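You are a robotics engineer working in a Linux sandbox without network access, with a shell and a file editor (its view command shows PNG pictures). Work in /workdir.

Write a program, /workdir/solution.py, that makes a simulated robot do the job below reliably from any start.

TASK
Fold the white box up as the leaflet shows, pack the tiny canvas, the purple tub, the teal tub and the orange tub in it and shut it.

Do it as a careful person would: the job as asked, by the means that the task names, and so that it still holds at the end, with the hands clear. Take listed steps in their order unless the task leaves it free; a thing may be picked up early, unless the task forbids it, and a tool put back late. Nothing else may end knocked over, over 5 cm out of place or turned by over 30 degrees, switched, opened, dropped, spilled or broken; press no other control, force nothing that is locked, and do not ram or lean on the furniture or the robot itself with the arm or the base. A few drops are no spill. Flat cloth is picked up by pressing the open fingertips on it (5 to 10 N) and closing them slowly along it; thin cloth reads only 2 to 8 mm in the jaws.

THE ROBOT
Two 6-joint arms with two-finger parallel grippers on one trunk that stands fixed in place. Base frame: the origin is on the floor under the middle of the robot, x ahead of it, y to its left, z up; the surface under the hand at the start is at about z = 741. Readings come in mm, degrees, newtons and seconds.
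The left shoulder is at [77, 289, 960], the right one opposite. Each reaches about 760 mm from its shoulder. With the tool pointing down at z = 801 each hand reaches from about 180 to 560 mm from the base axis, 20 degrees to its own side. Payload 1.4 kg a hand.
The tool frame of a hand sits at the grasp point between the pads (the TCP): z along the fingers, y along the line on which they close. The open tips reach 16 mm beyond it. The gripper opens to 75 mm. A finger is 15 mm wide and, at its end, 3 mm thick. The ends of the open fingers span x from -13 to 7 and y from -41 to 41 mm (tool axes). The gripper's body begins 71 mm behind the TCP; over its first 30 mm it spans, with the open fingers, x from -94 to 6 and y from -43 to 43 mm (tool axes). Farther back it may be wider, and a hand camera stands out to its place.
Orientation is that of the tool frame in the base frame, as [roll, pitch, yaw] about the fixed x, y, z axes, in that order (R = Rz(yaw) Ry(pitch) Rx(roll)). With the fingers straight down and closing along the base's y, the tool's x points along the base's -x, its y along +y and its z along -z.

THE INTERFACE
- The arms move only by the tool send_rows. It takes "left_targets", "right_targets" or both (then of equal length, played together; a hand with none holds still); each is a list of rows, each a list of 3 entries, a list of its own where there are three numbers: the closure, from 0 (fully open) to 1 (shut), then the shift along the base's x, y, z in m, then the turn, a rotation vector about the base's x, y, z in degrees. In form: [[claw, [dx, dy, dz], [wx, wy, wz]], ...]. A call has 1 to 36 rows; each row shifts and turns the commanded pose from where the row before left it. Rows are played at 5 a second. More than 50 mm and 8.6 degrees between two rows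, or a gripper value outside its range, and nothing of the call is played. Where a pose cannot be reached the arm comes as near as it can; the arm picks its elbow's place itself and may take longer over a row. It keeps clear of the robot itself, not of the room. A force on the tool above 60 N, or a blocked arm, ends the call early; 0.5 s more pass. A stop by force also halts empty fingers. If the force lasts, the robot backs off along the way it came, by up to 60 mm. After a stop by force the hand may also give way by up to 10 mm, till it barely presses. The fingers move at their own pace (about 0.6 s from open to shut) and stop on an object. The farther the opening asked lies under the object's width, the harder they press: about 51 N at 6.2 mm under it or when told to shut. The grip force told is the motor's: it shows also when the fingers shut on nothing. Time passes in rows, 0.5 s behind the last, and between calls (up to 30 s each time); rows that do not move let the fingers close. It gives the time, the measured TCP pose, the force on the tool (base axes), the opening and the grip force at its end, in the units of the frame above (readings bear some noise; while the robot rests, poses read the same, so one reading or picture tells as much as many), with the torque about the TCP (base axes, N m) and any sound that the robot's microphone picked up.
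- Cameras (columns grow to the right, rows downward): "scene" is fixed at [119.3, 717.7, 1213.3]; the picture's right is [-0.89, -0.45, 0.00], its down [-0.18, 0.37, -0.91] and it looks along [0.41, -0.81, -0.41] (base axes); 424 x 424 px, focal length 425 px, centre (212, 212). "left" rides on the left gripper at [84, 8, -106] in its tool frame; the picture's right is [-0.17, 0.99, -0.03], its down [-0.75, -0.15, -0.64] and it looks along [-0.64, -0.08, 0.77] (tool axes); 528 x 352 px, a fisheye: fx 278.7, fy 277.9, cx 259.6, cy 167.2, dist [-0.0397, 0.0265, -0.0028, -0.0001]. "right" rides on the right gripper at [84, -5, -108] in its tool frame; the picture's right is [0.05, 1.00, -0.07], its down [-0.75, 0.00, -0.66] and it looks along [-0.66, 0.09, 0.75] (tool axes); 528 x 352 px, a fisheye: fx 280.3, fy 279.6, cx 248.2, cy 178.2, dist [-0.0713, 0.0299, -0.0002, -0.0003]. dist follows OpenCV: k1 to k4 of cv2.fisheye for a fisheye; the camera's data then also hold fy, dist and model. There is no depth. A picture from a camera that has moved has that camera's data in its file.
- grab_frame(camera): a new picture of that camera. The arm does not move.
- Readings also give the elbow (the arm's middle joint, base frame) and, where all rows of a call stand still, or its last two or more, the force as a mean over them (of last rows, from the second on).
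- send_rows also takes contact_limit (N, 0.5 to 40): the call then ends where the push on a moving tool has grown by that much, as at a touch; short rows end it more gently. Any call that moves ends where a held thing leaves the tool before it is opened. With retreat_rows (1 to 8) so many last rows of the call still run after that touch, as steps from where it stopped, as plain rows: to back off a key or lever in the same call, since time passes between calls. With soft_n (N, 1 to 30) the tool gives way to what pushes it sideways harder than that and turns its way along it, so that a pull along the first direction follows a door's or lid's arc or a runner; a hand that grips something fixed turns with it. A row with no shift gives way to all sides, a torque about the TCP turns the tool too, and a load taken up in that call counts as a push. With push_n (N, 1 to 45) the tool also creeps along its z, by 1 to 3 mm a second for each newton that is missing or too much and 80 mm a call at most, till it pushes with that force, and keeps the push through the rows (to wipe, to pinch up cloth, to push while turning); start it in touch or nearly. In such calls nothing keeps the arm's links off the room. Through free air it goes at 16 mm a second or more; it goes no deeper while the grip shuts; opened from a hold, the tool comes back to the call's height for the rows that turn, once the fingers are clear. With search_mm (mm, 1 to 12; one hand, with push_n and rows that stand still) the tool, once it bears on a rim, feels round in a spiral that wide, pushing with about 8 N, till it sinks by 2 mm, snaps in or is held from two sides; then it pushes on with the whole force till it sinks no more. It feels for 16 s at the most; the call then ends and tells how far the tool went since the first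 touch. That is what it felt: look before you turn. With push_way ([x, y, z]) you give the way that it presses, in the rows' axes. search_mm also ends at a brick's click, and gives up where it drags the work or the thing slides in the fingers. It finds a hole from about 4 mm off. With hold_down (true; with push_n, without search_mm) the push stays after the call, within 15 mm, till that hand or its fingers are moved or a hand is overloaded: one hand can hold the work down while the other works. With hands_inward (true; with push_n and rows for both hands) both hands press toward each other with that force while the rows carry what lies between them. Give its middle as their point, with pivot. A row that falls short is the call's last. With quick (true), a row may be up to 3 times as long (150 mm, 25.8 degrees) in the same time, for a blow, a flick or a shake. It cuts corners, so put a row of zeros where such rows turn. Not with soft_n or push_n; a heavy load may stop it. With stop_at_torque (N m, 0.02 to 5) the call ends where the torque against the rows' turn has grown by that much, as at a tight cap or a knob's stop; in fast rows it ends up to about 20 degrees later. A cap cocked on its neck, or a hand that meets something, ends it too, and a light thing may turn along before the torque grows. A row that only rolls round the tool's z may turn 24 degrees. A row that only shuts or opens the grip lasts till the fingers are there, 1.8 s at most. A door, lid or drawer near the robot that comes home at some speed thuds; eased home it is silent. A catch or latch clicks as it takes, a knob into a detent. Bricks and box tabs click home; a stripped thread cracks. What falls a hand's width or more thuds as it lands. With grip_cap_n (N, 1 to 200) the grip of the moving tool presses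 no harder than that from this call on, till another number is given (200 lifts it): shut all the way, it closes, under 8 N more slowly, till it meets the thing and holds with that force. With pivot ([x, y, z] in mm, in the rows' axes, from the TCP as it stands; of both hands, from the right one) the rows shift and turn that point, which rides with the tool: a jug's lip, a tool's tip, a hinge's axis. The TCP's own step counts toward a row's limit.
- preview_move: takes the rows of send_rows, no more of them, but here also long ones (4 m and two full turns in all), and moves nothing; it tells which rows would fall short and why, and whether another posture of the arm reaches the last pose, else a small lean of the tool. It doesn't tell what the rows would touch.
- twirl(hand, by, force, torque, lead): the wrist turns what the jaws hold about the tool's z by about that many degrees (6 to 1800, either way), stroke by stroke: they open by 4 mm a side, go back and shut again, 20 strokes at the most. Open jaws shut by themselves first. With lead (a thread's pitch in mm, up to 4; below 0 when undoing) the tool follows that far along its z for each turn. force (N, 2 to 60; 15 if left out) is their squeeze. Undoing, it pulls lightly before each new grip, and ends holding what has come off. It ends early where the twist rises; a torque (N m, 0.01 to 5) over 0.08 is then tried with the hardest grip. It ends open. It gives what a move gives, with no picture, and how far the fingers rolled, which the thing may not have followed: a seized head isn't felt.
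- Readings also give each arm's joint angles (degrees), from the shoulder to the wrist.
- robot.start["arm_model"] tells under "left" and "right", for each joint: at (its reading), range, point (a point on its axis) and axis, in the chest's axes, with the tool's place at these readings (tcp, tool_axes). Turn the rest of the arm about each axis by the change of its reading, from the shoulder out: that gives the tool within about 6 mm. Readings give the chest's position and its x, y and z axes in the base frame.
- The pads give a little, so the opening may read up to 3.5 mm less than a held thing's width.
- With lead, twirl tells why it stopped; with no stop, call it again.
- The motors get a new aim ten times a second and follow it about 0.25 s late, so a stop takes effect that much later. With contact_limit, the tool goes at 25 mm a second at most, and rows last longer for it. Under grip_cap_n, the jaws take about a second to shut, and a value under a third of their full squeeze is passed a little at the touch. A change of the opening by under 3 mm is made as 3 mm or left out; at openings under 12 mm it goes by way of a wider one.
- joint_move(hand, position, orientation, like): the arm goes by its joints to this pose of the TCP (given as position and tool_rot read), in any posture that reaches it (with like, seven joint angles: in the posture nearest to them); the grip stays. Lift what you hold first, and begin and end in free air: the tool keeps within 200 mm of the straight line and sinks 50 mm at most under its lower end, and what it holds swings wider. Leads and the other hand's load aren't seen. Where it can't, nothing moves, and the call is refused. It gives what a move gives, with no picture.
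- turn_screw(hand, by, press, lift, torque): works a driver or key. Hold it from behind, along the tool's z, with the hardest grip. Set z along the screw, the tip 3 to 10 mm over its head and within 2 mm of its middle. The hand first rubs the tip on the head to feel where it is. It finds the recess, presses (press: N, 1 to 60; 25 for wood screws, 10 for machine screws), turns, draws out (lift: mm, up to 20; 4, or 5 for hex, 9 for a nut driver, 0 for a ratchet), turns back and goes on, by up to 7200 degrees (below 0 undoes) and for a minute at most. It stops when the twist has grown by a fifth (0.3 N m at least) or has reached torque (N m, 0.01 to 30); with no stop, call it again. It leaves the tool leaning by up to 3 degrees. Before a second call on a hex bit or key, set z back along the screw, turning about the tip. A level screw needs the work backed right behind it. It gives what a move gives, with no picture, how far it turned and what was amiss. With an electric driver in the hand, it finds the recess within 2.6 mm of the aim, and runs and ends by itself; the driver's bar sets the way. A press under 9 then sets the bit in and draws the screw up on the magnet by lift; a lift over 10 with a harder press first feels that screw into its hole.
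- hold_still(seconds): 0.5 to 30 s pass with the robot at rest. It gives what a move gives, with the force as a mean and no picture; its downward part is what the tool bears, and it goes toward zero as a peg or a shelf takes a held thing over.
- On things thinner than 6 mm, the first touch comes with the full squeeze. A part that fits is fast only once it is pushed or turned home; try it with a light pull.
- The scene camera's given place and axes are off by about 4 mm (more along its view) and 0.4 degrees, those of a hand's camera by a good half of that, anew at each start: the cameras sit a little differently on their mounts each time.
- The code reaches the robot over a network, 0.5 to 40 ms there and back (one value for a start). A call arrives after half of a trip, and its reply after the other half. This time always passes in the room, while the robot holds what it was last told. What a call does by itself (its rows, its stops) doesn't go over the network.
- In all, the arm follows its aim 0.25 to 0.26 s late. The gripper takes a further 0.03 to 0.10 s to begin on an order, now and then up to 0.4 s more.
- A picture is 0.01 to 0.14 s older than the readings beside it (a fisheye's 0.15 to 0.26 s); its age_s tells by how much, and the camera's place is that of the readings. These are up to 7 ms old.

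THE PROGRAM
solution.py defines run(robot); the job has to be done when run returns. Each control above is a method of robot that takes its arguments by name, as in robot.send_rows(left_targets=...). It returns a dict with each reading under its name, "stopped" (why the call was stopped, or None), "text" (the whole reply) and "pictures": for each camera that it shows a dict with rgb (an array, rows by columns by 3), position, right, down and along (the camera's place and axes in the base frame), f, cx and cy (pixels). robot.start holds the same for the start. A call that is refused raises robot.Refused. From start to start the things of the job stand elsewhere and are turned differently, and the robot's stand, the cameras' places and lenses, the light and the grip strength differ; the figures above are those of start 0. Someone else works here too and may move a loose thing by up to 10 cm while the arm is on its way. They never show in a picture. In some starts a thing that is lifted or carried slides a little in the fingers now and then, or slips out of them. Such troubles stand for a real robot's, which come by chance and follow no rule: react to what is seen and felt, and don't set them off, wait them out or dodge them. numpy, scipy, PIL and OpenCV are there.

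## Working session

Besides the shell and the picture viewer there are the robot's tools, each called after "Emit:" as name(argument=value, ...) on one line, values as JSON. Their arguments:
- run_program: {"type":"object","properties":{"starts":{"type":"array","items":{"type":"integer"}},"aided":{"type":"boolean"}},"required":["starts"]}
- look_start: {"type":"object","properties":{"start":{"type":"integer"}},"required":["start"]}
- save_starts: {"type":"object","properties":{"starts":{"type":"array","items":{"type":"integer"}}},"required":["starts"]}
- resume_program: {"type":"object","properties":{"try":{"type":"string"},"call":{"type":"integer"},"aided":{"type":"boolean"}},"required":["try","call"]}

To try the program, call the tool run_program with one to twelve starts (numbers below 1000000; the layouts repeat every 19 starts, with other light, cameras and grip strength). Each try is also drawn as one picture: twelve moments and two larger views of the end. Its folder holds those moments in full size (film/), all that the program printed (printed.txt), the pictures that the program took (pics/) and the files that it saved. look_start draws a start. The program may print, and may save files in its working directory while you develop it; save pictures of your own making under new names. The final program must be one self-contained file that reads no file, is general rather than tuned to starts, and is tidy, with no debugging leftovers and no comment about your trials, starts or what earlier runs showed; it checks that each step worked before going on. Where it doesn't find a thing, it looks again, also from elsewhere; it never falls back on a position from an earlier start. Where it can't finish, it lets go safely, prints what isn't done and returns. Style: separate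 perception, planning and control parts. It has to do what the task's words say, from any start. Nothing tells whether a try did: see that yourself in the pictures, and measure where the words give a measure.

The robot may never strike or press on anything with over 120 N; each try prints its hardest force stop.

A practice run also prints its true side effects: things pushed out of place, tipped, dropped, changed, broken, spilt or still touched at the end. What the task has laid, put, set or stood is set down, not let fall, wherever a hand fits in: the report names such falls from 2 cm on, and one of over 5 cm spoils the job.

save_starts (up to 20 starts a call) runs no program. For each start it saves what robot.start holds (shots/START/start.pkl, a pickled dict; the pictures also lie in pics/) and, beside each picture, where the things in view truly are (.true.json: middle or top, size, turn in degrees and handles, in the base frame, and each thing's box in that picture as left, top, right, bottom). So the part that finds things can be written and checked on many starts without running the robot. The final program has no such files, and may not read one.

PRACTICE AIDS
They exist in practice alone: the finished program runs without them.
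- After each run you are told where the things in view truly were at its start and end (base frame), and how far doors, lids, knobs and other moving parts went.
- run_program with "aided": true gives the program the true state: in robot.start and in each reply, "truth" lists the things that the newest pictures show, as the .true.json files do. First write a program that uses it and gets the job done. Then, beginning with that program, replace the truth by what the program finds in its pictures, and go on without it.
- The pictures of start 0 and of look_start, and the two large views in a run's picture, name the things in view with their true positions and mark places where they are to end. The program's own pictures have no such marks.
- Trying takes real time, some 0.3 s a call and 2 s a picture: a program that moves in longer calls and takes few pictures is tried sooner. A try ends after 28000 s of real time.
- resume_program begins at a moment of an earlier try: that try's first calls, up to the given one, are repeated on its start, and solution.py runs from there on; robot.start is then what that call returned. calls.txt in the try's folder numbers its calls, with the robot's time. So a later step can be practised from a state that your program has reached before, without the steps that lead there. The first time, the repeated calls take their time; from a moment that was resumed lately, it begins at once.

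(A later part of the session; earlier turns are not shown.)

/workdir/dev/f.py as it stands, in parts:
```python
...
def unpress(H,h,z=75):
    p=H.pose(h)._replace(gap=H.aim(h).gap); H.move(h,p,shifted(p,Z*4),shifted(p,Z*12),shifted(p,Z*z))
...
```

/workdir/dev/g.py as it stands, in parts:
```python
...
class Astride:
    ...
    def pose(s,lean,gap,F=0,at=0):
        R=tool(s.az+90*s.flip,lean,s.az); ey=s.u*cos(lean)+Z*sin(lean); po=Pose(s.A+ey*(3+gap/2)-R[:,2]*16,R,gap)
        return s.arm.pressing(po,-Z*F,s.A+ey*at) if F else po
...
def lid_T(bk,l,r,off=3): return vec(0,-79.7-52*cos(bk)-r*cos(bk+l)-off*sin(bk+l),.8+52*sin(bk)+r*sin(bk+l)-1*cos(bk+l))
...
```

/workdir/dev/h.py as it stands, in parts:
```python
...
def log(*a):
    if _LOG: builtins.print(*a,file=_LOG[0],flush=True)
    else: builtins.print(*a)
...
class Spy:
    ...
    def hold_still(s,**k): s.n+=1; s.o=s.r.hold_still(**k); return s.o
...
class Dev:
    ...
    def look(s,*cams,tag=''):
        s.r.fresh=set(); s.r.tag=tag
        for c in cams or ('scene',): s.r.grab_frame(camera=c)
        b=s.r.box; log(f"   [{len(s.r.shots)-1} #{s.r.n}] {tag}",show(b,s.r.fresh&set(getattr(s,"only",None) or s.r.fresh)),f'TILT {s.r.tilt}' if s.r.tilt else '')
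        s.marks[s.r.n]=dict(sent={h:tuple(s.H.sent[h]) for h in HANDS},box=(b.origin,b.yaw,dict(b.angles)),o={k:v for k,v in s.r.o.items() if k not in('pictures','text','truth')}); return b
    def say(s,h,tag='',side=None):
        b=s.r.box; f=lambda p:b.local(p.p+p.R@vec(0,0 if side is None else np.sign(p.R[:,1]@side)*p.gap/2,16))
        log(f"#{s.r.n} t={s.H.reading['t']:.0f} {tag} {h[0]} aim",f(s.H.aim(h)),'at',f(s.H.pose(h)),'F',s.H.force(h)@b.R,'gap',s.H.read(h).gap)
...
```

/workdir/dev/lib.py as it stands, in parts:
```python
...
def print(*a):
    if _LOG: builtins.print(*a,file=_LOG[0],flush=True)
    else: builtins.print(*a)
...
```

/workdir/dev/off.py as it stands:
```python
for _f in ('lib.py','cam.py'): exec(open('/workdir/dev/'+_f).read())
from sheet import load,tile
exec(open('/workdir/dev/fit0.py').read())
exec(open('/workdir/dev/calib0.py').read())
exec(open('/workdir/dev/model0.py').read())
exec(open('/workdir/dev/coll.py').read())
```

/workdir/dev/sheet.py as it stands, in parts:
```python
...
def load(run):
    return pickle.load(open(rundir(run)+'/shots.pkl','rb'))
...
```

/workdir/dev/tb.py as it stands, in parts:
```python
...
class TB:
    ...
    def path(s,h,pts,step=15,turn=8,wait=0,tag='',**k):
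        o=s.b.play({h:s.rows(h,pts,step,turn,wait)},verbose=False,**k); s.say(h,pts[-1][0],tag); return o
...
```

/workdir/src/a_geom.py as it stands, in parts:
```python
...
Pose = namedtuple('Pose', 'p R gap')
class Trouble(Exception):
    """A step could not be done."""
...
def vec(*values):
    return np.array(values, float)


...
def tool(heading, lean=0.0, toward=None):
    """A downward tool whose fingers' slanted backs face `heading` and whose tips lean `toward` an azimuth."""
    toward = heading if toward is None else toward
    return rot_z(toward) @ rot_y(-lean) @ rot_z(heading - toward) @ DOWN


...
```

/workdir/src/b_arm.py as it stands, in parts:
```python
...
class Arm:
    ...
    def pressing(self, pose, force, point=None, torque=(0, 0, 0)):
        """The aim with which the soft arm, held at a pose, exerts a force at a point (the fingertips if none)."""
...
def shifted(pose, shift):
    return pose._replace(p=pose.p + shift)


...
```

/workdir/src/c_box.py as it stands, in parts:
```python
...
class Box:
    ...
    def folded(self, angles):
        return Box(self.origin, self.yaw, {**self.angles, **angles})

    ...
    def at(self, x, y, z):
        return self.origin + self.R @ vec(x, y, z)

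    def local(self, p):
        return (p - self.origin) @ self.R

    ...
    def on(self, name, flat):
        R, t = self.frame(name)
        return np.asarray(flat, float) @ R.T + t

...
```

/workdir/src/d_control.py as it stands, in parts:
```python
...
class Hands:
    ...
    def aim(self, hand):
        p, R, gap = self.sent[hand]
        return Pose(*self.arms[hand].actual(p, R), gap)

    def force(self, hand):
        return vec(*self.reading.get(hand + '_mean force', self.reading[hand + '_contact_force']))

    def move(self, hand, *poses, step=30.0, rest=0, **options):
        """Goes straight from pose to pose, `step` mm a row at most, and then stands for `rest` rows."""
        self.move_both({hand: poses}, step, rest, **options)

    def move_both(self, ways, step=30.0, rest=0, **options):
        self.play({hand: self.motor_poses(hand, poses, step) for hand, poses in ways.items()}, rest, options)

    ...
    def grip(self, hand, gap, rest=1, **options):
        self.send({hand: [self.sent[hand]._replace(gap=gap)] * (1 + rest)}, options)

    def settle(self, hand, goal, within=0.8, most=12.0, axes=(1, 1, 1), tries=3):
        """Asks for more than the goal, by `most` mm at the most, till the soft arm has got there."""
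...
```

View /workdir/v/s.png

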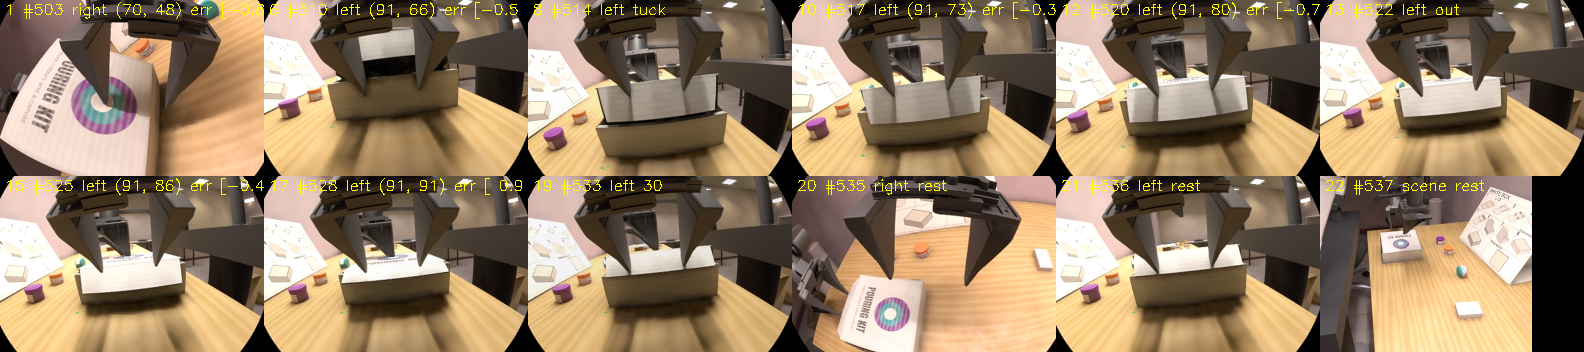

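```bash
cd /workdir/dev && cat > x1.py <<'EOF'
START=11; RESUME=(52,507)
def main(d,H):
    d.only=['back','lid','flap']
    b=d.look(); h=Rr; arm=H.arms[h]
    def P(t,lean,gap,F=(0,0)):
        R=b.tool(0,lean,90); c=b.at(*t); return arm.pressing(Pose(c-R@vec(0,gap/2+1.5,16),R,gap),b.R@vec(0,*F),c)
    def go(bk,l,r,lean,gap,F,left=None,servo=.6):
        t=lid_T(bk,l,r,2); H.move_both({h:[P(t+bias,lean,gap,F)],**({L:[left]} if left else {})},step=10,rest=1); p=H.pose(h); err=t-b.local(p.p+p.R@vec(0,p.gap/2+1.5,16)); bias[:]=np.clip(bias+servo*err,-8,8)
        d.look(Rr,L,tag=f'{bk,l} err {err} Fz {H.force(h)[2]}')
        if H.force(h)[2]>25 or d.r.tilt>15: raise Trouble('jam')
    def Q(y,z,lean=45):
        R=b.tool(-90,lean,-90); return Pose(b.at(0,y,z)-R[:,2]*16,R,60)
    def T(f,r=24,off=4,**k):
        q=b.local(d.r.box.folded({'flap':f,**k}).on('flap',(0,-283.8-r,0))); return Q(q[1]+off,q[2]-4)
    p=H.aim(h); bias=b.local(p.p)-b.local(P(lid_T(91,52,50,2),45,60,(1.5,-2)).p); log(bias)
    H.move(L,Q(125,45),T(60,off=25),T(85),step=10,rest=1); d.look(Rr,L,tag='tuck'); t=T(105); H.move(L,t,rest=1); H.settle(L,t,within=1.5); d.say(L,'tuck'); d.look(Rr,L,tag='tuck'); bl=H.aim(L).p-t.p
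    go(92,62,50,35,54,(3,-1),shifted(T(104,back=89,lid=64),bl),0); go(92,71,50,30,54,(3,-2),shifted(T(104,back=90,lid=71),bl),0); go(91,80,50,25,54,(3,-2),shifted(T(104,back=90,lid=79),bl),0); H.move(L,Q(110,70)); d.look(L,tag='out'); go(91,86,50,20,54,(1,-4)); go(91,91,50,15,53,(1,-8))
    H.move(h,H.aim(h),rest=25)
    H.grip(h,75); unpress(H,h,30); d.look(h,L,tag='30'); H.move(h,shifted(H.aim(h),vec(0,-60,110)),rest=25); d.look(h,L,'scene',tag='rest'); d.r.hold_still(seconds=20); d.look(h,L,'scene',tag='rest')
EOF
./mx f.py g.py x1.py
```

```text
calls
544
```

Emit:
resume_program(try="052_start11", call=507, aided=true)

```text
start 11: the program ran to its end; ended at 665 s after 38 calls; force stops 0; side effects: none; picture: runs/053_start11/film.png
truly, at the start (base frame, mm): white box middle [379.0, 136.0, 748.0], turned -178.0 degrees; tiny canvas middle [520.0, -329.0, 756.0], turned -7.0 degrees; white box inside top [380.0, 135.0, 749.0], turned -178.0 degrees; purple tub middle [561.0, 151.0, 763.0], turned 79.0 degrees; teal tub middle [564.0, -135.0, 763.0], turned 59.0 degrees; orange tub middle [572.0, 44.0, 763.0], turned -57.0 degrees; white box right side middle [267.0, 133.0, 748.0], turned to -0.0 degrees (shut 90.0, open 0.0); white box right back ear middle [271.0, 28.0, 748.0], turned to 0.0 degrees (shut 90.0, open 0.0); white box back wall middle [382.0, 30.0, 748.0], turned to -0.0 degrees (shut 90.0, open 0.0); white box right front ear middle [265.0, 239.0, 748.0], turned to -0.0 degrees (shut 90.0, open 0.0); white box front wall middle [376.0, 242.0, 748.0], turned to -0.0 degrees (shut 90.0, open 0.0); white box right lid wing middle [283.0, -78.0, 748.0], turned to 0.0 degrees (shut 90.0, open 0.0); white box lid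 flap middle [388.0, -170.0, 748.0], turned to 0.0 degrees (shut 90.0, open 0.0); white box wall top middle [376.0, 270.0, 748.0], turned to -0.0 degrees (shut 90.0, open 0.0); white box lid middle [385.0, -72.0, 748.0], turned to 0.0 degrees (shut 90.0, open 0.0); white box left side middle [492.0, 139.0, 748.0], turned to -0.0 degrees (shut 90.0, open 0.0)
truly, at the end (base frame, mm): white box middle [356.0, 96.0, 748.0], turned -178.0 degrees; tiny canvas middle [520.0, -329.0, 756.0], turned -7.0 degrees; purple tub middle [561.0, 151.0, 763.0], turned 79.0 degrees; teal tub middle [569.0, -139.0, 768.0], turned 88.0 degrees; orange tub middle [572.0, 44.0, 763.0], turned -57.0 degrees; white box wall top middle [354.0, 174.0, 800.0], turned to 86.7 degrees (shut 90.0, open 0.0); white box front wall middle [353.0, 176.0, 774.0], turned to 89.5 degrees (shut 90.0, open 0.0); white box lid flap middle [354.0, 168.0, 780.0], turned to 88.0 degrees (shut 90.0, open 0.0); white box inner wall middle [354.0, 171.0, 775.0], turned to 92.4 degrees (shut 90.0, open 0.0); white box right front ear middle [297.0, 172.0, 774.0], turned to 89.6 degrees (shut 90.0, open 0.0); white box lid middle [356.0, 91.0, 801.0], turned to 91.8 degrees (shut 90.0, open 0.0); white box right lid wing middle [273.0, 92.0, 780.0], turned to 88.3 degrees (shut 90.0, open 0.0); white box right side middle [269.0, 94.0, 774.0], turned to 89.5 degrees (shut 90.0, open 0.0); white box left side middle [442.0, 99.0, 774.0], turned to 89.5 degrees (shut 90.0, open 0.0); white box back wall middle [358.0, 16.0, 774.0], turned to 87.7 degrees (shut 90.0, open 0.0); leaflet middle [790.0, -18.0, 880.0], turned -84.0 degrees
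truly, parts that move: white box right side turns from 90 (shut) to 0 (open) degrees: -0 at the start, -0 to 89.5 on the way, 89.5 at the end; white box right back ear turns from 90 (shut) to 0 (open) degrees: 0 at the start, 0 to 90.4 on the way, 89.5 at the end; white box back wall turns from 90 (shut) to 0 (open) degrees: -0 at the start, -0 to 90.5 on the way, 87.7 at the end; white box right front ear turns from 90 (shut) to 0 (open) degrees: -0 at the start, -0 to 90.1 on the way, 89.6 at the end; white box front wall turns from 90 (shut) to 0 (open) degrees: -0 at the start, -0 to 90.5 on the way, 89.5 at the end; white box right lid wing turns from 90 (shut) to 0 (open) degrees: 0 at the start, 0 to 88.9 on the way, 88.3 at the end; white box lid flap turns from 90 (shut) to 0 (open) degrees: 0 at the start, 0 to 110.2 on the way, 88 at the end; white box wall top turns from 90 (shut) to 0 (open) degrees: -0 at the start, -0 to 86.8 on the way, 86.7 at the end
```

```bash
cd /workdir/dev && ./l; python3 sheet.py last "[2,4,6,8,10,11,13,15,17,19,20,22]" 0.5
```

```text
 [0 #508] [357 88] 2.5 back=84 lid=61 flap=62 
[-1 -2.1 1.3] 
[2 #511] tuck [357 87] 2.3 back=84 lid=61 flap=85 
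#513 t=622 tuck l aim [0.1 50.9 115.2] at [-0.7 52.9 112] F [-0.5 1 -0.3] gap 60.1 
[4 #515] tuck [357 87] 2.4 back=84 lid=61 flap=109 
[6 #518] (92, 62) err [-0.6 2.1 -0.5] Fz 0.1 [357 92] 2.8 back=85 lid=68 flap=108 
[8 #521] (92, 71) err [-0.5 1 -1] Fz 1.5 [357 92] 2.9 back=86 lid=76 flap=101 
[10 #524] (91, 80) err [-1 0.2 -1.2] Fz 2.5 [357 91] 2.9 back=87 lid=83 flap=110 
[11 #526] out [357 91] 2.9 back=87 lid=83 flap=93 
[13 #529] (91, 86) err [-1.5 4.6 2.6] Fz 1.9 [357 91] 2.9 back=88 lid=93 flap=87 
[15 #532] (91, 91) err [-0.3 1.5 0.9] Fz 9.3 [357 91] 2.9 back=90 lid=92 
[17 #537] 30 [357 91] 2.9 back=88 lid=92 flap=88 
[20 #541] rest [355 96] 1.7 back=88 lid=92 flap=88 
[23 #545] rest [355 96] 1.7 back=88 lid=92 flap=88 
```

View /workdir/v/s.png

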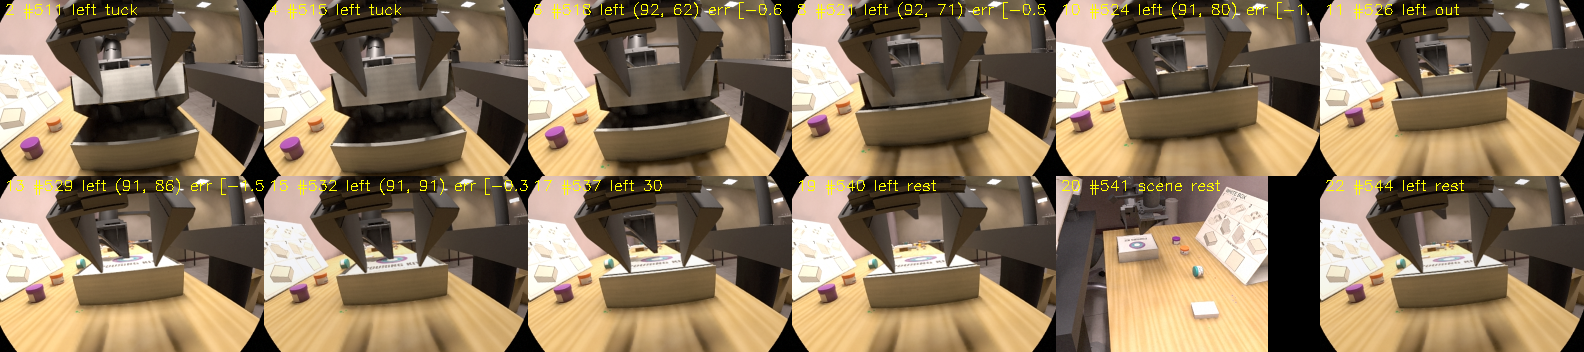

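View /workdir/v/top.png

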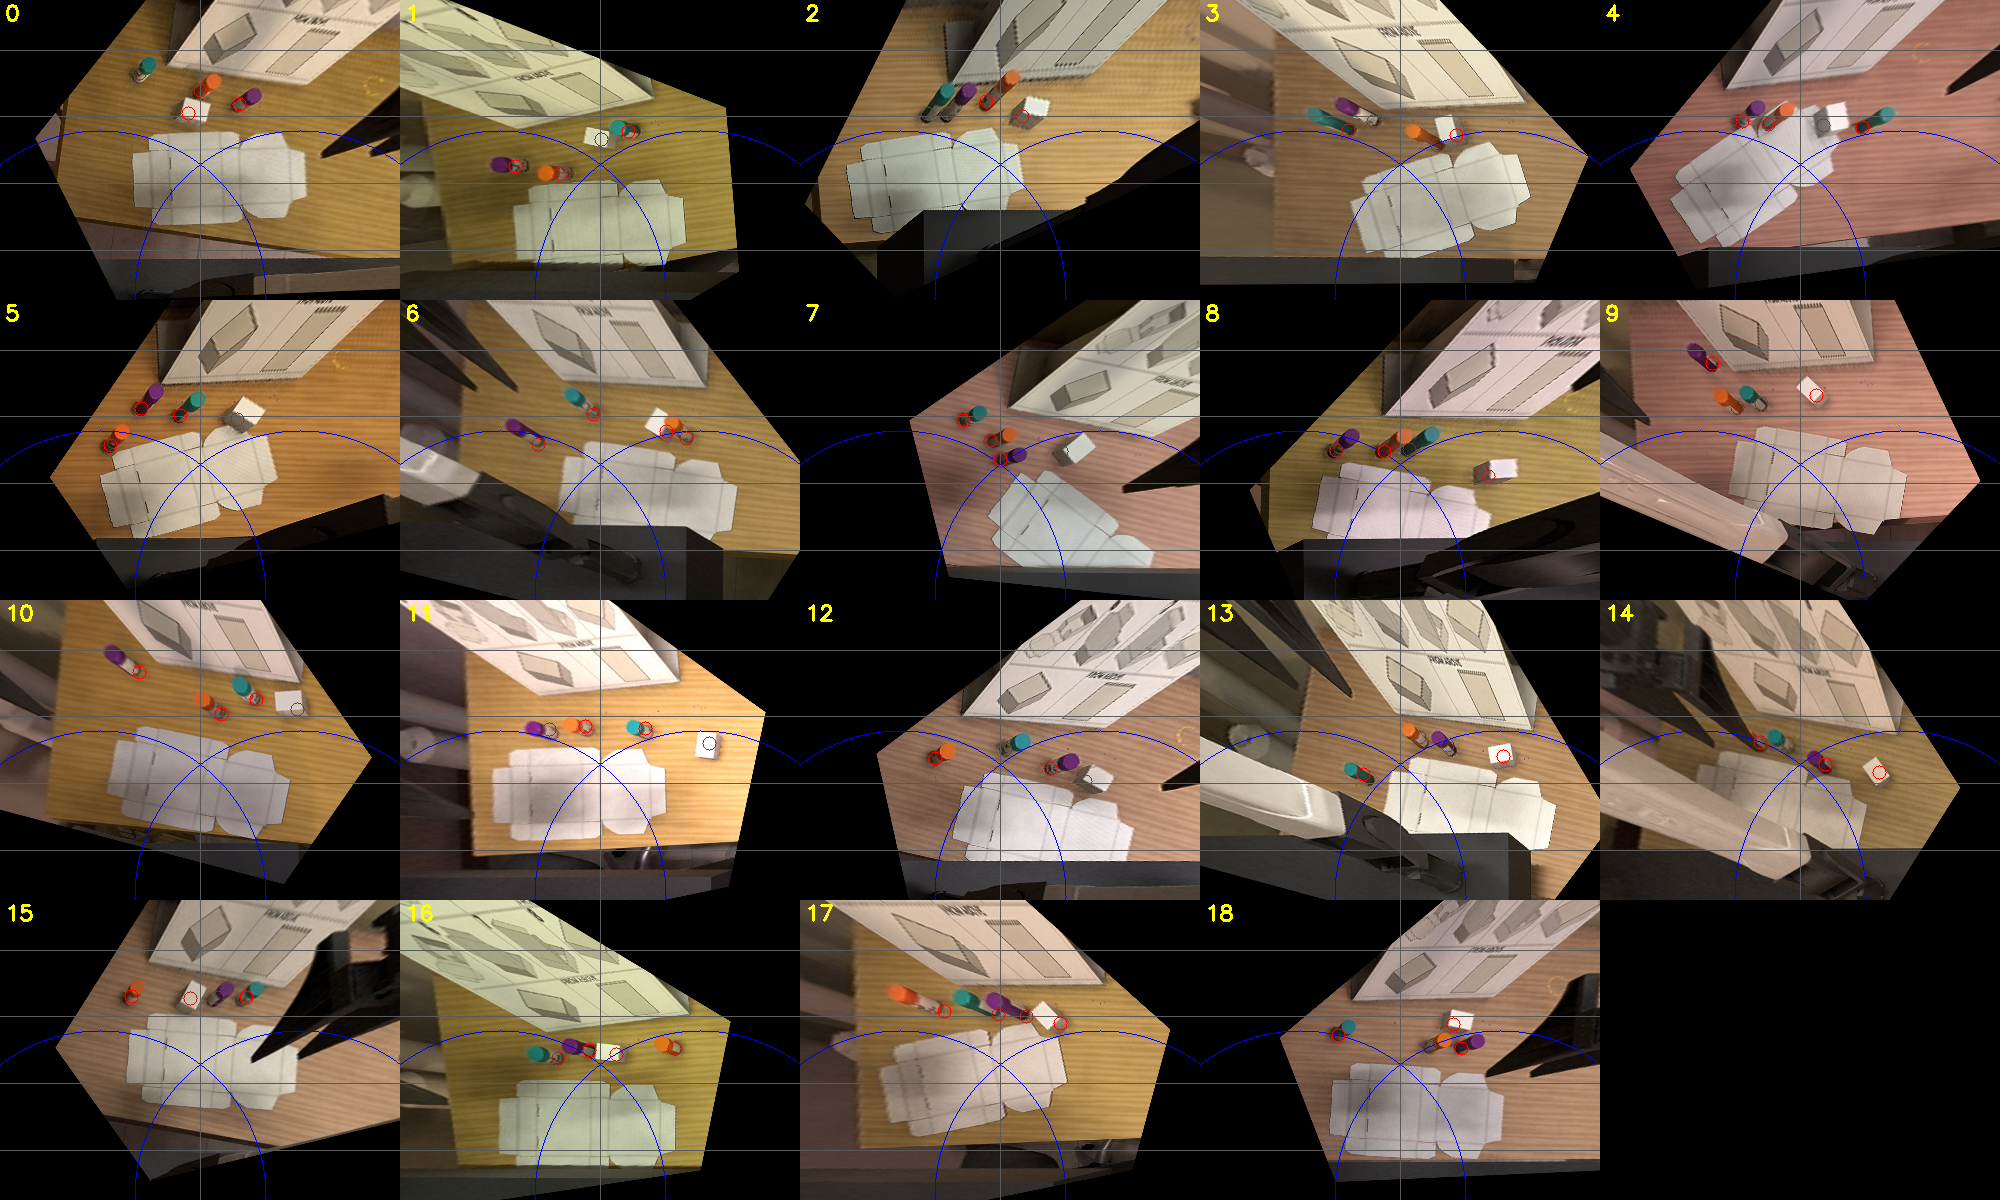

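```bash
cd /workdir; cat dev/top.py; python3 - <<'EOF'
import json,glob,numpy as np
for i in range(19):
    T={}
    for f in sorted(glob.glob(f'shots/{i}/pics/*.true.json')):
        for t in json.load(open(f))['things']: T[t['name']]=t
    b=T.get('white box'); 
    print(i,b['centre'],(b['yaw']+360)%360-180,b.get('size'),[ (k[:4],[int(v) for v in T[k]['centre'][:2]]) for k in ('tiny canvas','purple tub','teal tub','orange tub') if k in T], T['tiny canvas']['yaw'] if 'tiny canvas' in T else '',[ (k,T[k]['centre'][:2],T[k]['yaw']) for k in T if 'box' not in k and 'tub' not in k and 'canvas' not in k])
print(T['purple tub'],T['tiny canvas'],T.get('leaflet'))
EOF
```

```text
from off import *
import json
ims=[]
for i in range(19):
    d=pickle.load(open(f'../shots/{i}/start.pkl','rb')); T={}
    for c in ('scene','left','right'):
        for t in json.load(open(f'../shots/{i}/pics/000_{c}.true.json'))['things']: T[t['name']]=t
    z=T['white box']['centre'][2]-1; s=3.0
    X,Y=np.meshgrid(np.arange(950,50,-s),np.arange(600,-600,-s),indexing='ij'); P=np.dstack([X,Y,X*0+z])
    cam=Cam(d['pictures']['scene']); uv=cam.project(P).astype(np.float32); im=cv2.remap(cam.rgb,uv[...,0],uv[...,1],1)[:,:,::-1].copy()
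    px=lambda x,y:(int((600-y)/s),int((950-x)/s))
    for x in range(200,900,200): cv2.line(im,px(x,600),px(x,-600),(90,90,90),1)
    cv2.line(im,px(50,0),px(950,0),(90,90,90),1)
    for y in (300,-300): cv2.circle(im,px(60,y),int(500/s),(255,0,0),1)
    for n,t in T.items():
        if 'tub' in n or 'canvas' in n: cv2.circle(im,px(*t['centre'][:2]),7,(0,0,255),1)
    b=T['white box']; c=V(*b['centre']); Rb=rz(b['yaw']+180)
    print(i,c,(b['yaw']+360)%360-180,[(n[:3],*np.round((V(*t['centre'])-c)@Rb)[:2].astype(int).tolist()) for n,t in T.items() if ('tub' in n or 'canvas' in n) and 'centre' in t])
    cv2.putText(im,str(i),(5,20),0,.7,(0,255,255),2); ims.append(im)
cv2.imwrite('../v/top.png',tile(ims,5))
0 [419.0, 14.0, 742.0] 2.0 [172.0, 159.0, 2.0] [('tiny', [610, 36]), ('purp', [638, -117]), ('teal', [730, 181]), ('oran', [679, -1])] 74.0 []
1 [263.0, 86.0, 751.0] 4.0 [172.0, 159.0, 2.0] [('tiny', [532, -3]), ('purp', [451, 254]), ('teal', [555, -86]), ('oran', [428, 118])] -102.0 []
2 [409.0, 265.0, 750.0] 9.0 [172.0, 159.0, 2.0] [('tiny', [602, -67]), ('purp', [611, 159]), ('teal', [610, 218]), ('oran', [647, 41])] -103.0 []
3 [322.0, -57.0, 735.0] 18.0 [172.0, 159.0, 2.0] [('tiny', [544, -168]), ('purp', [587, 81]), ('teal', [559, 154]), ('oran', [515, -113])] 15.0 []
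4 [393.0, 187.0, 742.0] 34.0 [172.0, 159.0, 2.0] [('tiny', [573, -70]), ('purp', [585, 173]), ('teal', [567, -187]), ('oran', [576, 95])] -168.0 []
5 [395.0, 99.0, 734.0] 15.0 [172.0, 159.0, 2.0] [('tiny', [591, -111]), ('purp', [626, 175]), ('teal', [604, 59]), ('oran', [513, 269])] -126.0 [('square post', [371.0, -757.0], 93.0)]
6 [365.0, -76.0, 747.0] -8.0 [172.0, 159.0, 2.0] [('tiny', [556, -198]), ('purp', [516, 184]), ('teal', [606, 21]), ('oran', [535, -259])] -31.0 []
7 [257.0, -149.0, 743.0] -37.0 [172.0, 159.0, 2.0] [('tiny', [497, -185]), ('purp', [473, 0]), ('teal', [590, 111]), ('oran', [528, 29])] 129.0 []
8 [306.0, 62.0, 751.0] -12.0 [172.0, 159.0, 2.0] [('tiny', [421, -264]), ('purp', [499, 192]), ('teal', [501, -29]), ('oran', [496, 48])] 92.0 []
9 [419.0, 12.0, 746.0] -10.0 [172.0, 159.0, 2.0] [('tiny', [665, -50]), ('purp', [759, 263]), ('teal', [639, 116]), ('oran', [629, 188])] -134.0 []
10 [406.0, 57.0, 734.0] -11.0 [172.0, 159.0, 2.0] [('tiny', [622, -292]), ('purp', [734, 182]), ('teal', [651, -168]), ('oran', [608, -65])] -85.0 []
11 [379.0, 136.0, 748.0] 2.0 [172.0, 159.0, 2.0] [('tiny', [520, -329]), ('purp', [561, 151]), ('teal', [564, -135]), ('oran', [572, 44])] -7.0 []
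12 [273.0, -55.0, 746.0] -13.0 [172.0, 159.0, 2.0] [('tiny', [407, -257]), ('purp', [446, -151]), ('teal', [502, -16]), ('oran', [475, 193])] 60.0 []
13 [336.0, -132.0, 738.0] -11.0 [172.0, 159.0, 2.0] [('tiny', [482, -311]), ('purp', [513, -143]), ('teal', [426, 111]), ('oran', [538, -57])] 100.0 []
14 [350.0, 135.0, 749.0] -12.0 [172.0, 159.0, 2.0] [('tiny', [433, -238]), ('purp', [458, -75]), ('teal', [520, 38]), ('oran', [524, 120])] -144.0 []
15 [472.0, 23.0, 744.0] -5.0 [172.0, 159.0, 2.0] [('tiny', [656, 30]), ('purp', [658, -52]), ('teal', [659, -138]), ('oran', [662, 207])] -28.0 []
16 [272.0, 103.0, 744.0] 0.0 [172.0, 159.0, 2.0] [('tiny', [488, -49]), ('purp', [498, 31]), ('teal', [476, 125]), ('oran', [506, -223])] 84.0 []
17 [394.0, 122.0, 738.0] 12.0 [172.0, 159.0, 2.0] [('tiny', [579, -180]), ('purp', [600, -79]), ('teal', [607, 5]), ('oran', [616, 168])] -136.0 []
18 [315.0, 19.0, 732.0] -4.0 [172.0, 159.0, 2.0] [('tiny', [576, -160]), ('purp', [505, -183]), ('teal', [545, 184]), ('oran', [508, -88])] 78.0 []
{'name': 'purple tub', 'centre': [505.0, -183.0, 746.0], 'size': [41.0, 41.0, 30.0], 'yaw': 8.0, 'tilt': 0, 'foot_top_z': [731.0, 761.0], 'box': [197, 195, 219, 219]} {'name': 'tiny canvas', 'centre': [576.0, -160.0, 739.0], 'size': [67.0, 48.0, 16.0], 'yaw': 78.0, 'tilt': 0, 'foot_top_z': [731.0, 747.0], 'box': [147, 197, 189, 223]} None
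```

```bash
cd /workdir/dev; python3 - <<'EOF'
from sheet import *
import os
for r in sorted(glob.glob('/workdir/runs/*')):
    if os.path.exists(r+'/shots.pkl'): print(os.path.basename(r),len(pickle.load(open(r+'/shots.pkl','rb'))),end='; ')
S=load(44); print([(i,s['cam'][0],s['tag'][:8]) for i,s in enumerate(S)])
EOF
du -sh /workdir/runs; df -h /workdir | tail -1; free -g | head -2; python3 sheet.py 44 "[4,5,15,19,29,32]" 1
```

```text
003_start0 19; 004_start0 45; 004_start11 45; 004_start3 45; 005_start0 0; 006_start0 0; 007_start0 0; 008_start0 18; 009_start0 0; 010_start0 30; 011_start0 7; 012_start0 30; 013_start11 20; 014_start11 0; 015_start11 15; 016_start11 15; 017_start11 8; 018_start11 9; 019_start11 5; 020_start0 0; 021_start11 25; 022_start11 40; 023_start11 23; 024_start11 39; 025_start11 12; 026_start11 32; 027_start11 78; 028_start11 16; 029_start11 5; 030_start11 37; 031_start11 15; 032_start11 9; 033_start11 31; 034_start11 21; 035_start11 13; 036_start11 2; 037_start11 19; 038_start11 43; 039_start11 5; 040_start11 13; 041_start11 12; 042_start11 23; 043_start11 37; 044_start11 45; 045_start11 36; 046_start11 16; 047_start11 39; 048_start11 27; 049_start11 31; 050_start11 17; 051_start11 3; 052_start11 26; 053_start11 24; [(0, 's', ''), (1, 's', ''), (2, 'l', 'F 25 [-4'), (3, 'r', 'F 25 [-4'), (4, 'l', 'rest'), (5, 'r', 'rest'), (6, 's', ''), (7, 'l', 'F 25 [ 5'), (8, 'r', 'F 25 [ 5'), (9, 'l', 'rest'), (10, 'r', 'rest'), (11, 's', 'top'), (12, 'l', 'closed g'), (13, 'l', 'top gap '), (14, 'l', 'open gap'), (15, 's', ''), (16, 's', 'far back'), (17, 'r', 'top 165 '), (18, 'r', 'rest'), (19, 's', 'near bac'), (20, 'r', 'top 165 '), (21, 'r', 'rest'), (22, 's', ''), (23, 's', 'far fron'), (24, 'l', 'top 158 '), (25, 'l', 'rest'), (26, 's', 'near fro'),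 (27, 'l', 'top 158 '), (28, 'l', 'rest'), (29, 's', ''), (30, 's', 'front'), (31, 'r', '(90, 60)'), (32, 'r', '(90, 88)'), (33, 'r', '(90, 112'), (34, 'r', '(90, 140'), (35, 'r', 'lean [-1'), (36, 'r', '10 [-57.'), (37, 'r', '3 [-58.6'), (38, 'r', '-3 [-59.'), (39, 'l', 'rest'), (40, 'r', 'rest'), (41, 's', ''), (42, 's', ''), (43, 'l', ''), (44, 'r', '')]
1.1G	/workdir/runs
/dev/vda        252G  2.5G   79G   4% /
               total        used        free      shared  buff/cache   available
Mem:               3           0           2           0           0           3
```

View /workdir/v/s.png

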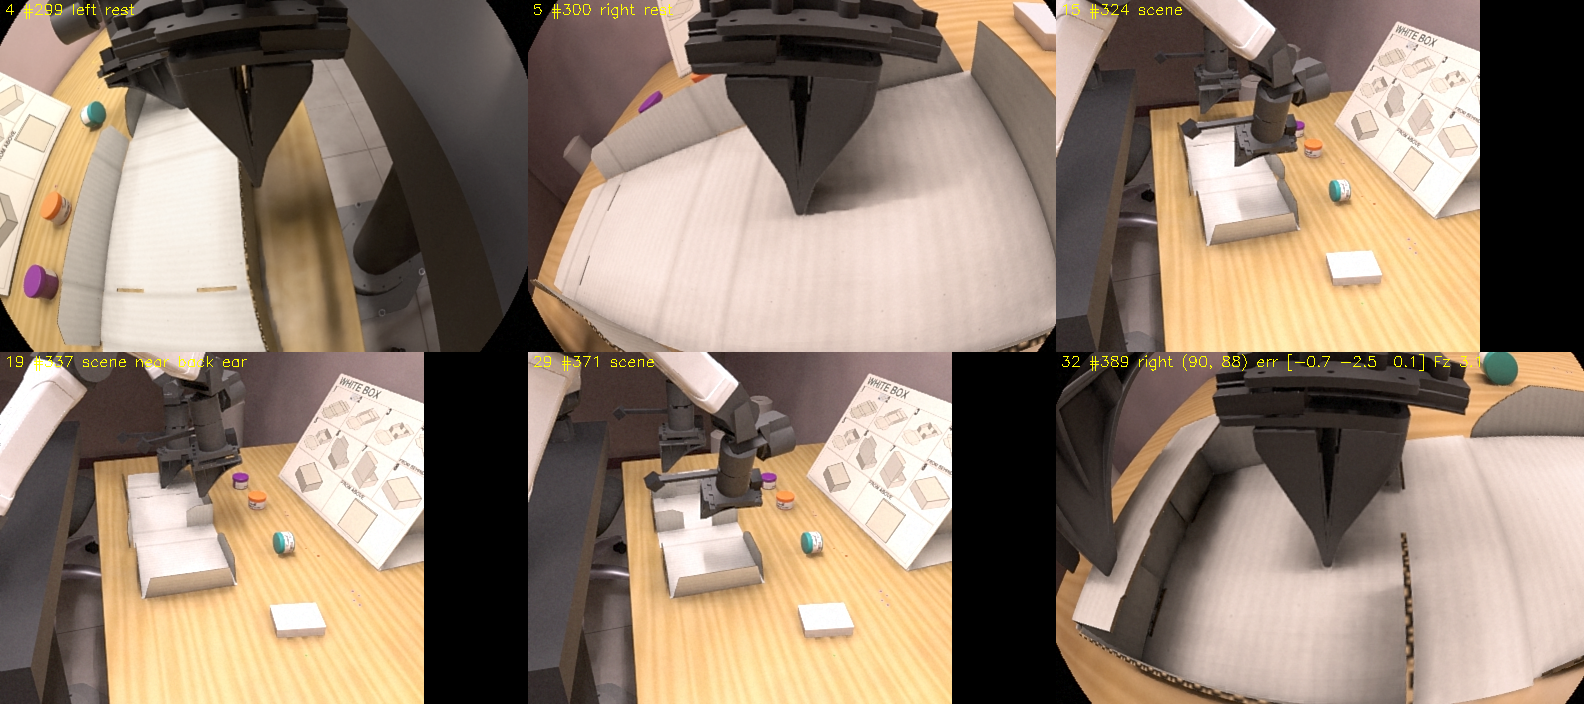

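```bash
cd /workdir; cat start0/pics/000_left.json | head -c 700; echo; head -c 600 runs/053_start11/calls.txt; echo; python3 - <<'EOF'
import pickle
d=pickle.load(open('/workdir/shots/3/start.pkl','rb')); print(d.keys()); print({k:v for k,v in d['pictures']['left'].items() if k!='rgb'}); print({k:v for k,v in d['pictures']['scene'].items() if k!='rgb'})
S=pickle.load(open('/workdir/runs/053_start11/shots.pkl','rb')); print(S[3]['o'].keys(), S[3].keys())
S=pickle.load(open('/workdir/runs/004_start3/shots.pkl','rb')); print(S[3].keys())
for s in S[::2]: print(s['cam'],s['o'][s['cam']+'_position'] if s['cam']!='scene' else '',s['o'].get(s['cam']+'_tool_rot'))
EOF
```

```text
{"position": [228.2, 124.9, 1090.3], "right": [0.1681, 0.9852, 0.0319], "down": [0.7524, -0.1491, 0.6416], "along": [0.6369, -0.0839, -0.7663], "f": 278.7, "cx": 259.6, "cy": 167.2, "fy": 277.9, "dist": [-0.0397, 0.0265, -0.0028, -0.0001], "model": "fisheye", "age_s": 0.195}
1 2.2 s send_rows
2 2.2 s grab_frame
3 4.6 s send_rows
4 5.6 s send_rows
5 6.9 s send_rows
6 9.5 s send_rows
7 9.5 s grab_frame
8 10.7 s send_rows
9 10.7 s grab_frame
10 12.1 s send_rows
11 12.1 s grab_frame
12 13.3 s send_rows
13 13.3 s grab_frame
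14 16.7 s send_rows
15 17.7 s send_rows
16 18.6 s send_rows
17 19.6 s send_rows
18 21.7 s send_rows
19 22.7 s send_rows
20 22.7 s grab_frame
21 25.4 s send_rows
22 25.4 s grab_frame
23 27.4 s send_rows
24 27.4 s grab_frame
25 27.5 s grab_frame
26 28.4 s send_rows
27 29.4 s send_rows
28 31.3 s send_rows
29 34.5 s send_rows
30 34.5 s grab_frame
31 36.
dict_keys(['stopped', 'text', 't', 'left_position', 'left_tool_rot', 'left_contact_force', 'left_torque', 'left_finger_gap', 'left_grip_force', 'left_joint angles', 'left_elbow', 'right_position', 'right_tool_rot', 'right_contact_force', 'right_torque', 'right_finger_gap', 'right_grip_force', 'right_joint angles', 'right_elbow', 'chest position', 'chest axes', 'pictures', 'arm_model'])
{'position': array([ 253.5,  517.9, 1054.1]), 'right': array([ 0.1169,  0.9915, -0.0568]), 'down': array([ 0.7917, -0.0584,  0.6081]), 'along': array([ 0.5997, -0.1161, -0.7918]), 'f': 262.4, 'cx': 263.7, 'cy': 180.4, 'fy': 261.7, 'dist': array([-0.0264,  0.0322,  0.0032, -0.0004]), 'model': 'fisheye', 'age_s': 0.214}
{'position': array([ 142.4, -839.7, 1055.3]), 'right': array([ 0.9203, -0.3912,  0.    ]), 'down': array([-0.1052, -0.2475, -0.9631]), 'along': array([ 0.3768,  0.8864, -0.269 ]), 'f': 472.6, 'cx': 212.0, 'cy': 212.0, 'age_s': 0.119}
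dict_keys(['stopped', 't', 'left_position', 'left_tool_rot', 'left_contact_force', 'left_torque', 'left_finger_gap', 'left_grip_force', 'left_joint angles', 'left_elbow', 'right_position', 'right_tool_rot', 'right_contact_force', 'right_torque', 'right_finger_gap', 'right_grip_force', 'right_joint angles', 'right_elbow', "left joints allow a turn about the tool's z of", 'chest position', 'chest axes']) dict_keys(['cam', 'pic', 'tag', 'n', 'o', 'T', 'box', 'items', 'extra'])
dict_keys(['cam', 'pic', 'tag', 'n', 'o', 'truth', 'cmd'])
scene  None
left [243.4, 101.2, 993.0] [-176.6, -0.2, 136.3]
left [241.4, 97.4, 935.7] [177.6, 8.3, 109.7]
left [255.1, 71.4, 994.9] [176.1, -8.4, 25.1]
left [245.3, 93.6, 993.4] [-176.6, 2.5, 134.0]
left [409.0, -10.9, 855.7] [-178.7, 0.7, 171.1]
left [242.2, -19.2, 978.6] [-177.6, 2.3, 154.4]
left [288.7, -42.6, 858.1] [176.6, 8.4, 81.1]
left [363.0, 80.9, 906.4] [-175.6, -0.2, 86.4]
left [401.0, 19.2, 858.5] [-176.9, -6.7, -143.1]
left [294.0, 45.8, 858.4] [-170.8, 6.7, 67.7]
left [324.5, 5.1, 827.4] [162.2, 11.6, 162.3]
right [302.4, -94.6, 813.7] [-175.1, -21.0, 160.5]
right [331.1, -291.7, 786.5] [165.6, -21.7, -169.8]
right [390.6, -251.0, 814.1] [-165.6, -7.9, 156.1]
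right [301.6, -236.4, 813.4] [155.3, 8.6, -85.7]
right [365.2, 33.9, 787.0] [-174.6, 27.0, -142.5]
right [290.3, -226.4, 815.1] [177.0, 13.3, -96.4]
right [368.3, -254.6, 874.0] [177.6, 5.9, -111.2]
right [290.4, -92.8, 944.2] [178.9, 11.7, 122.6]
right [382.2, -87.7, 824.5] [-167.8, 15.8, -172.7]
right [353.1, -320.2, 824.0] [151.5, -1.7, -68.8]
right [499.7, -254.8, 767.6] [162.0, -2.2, -130.0]
```

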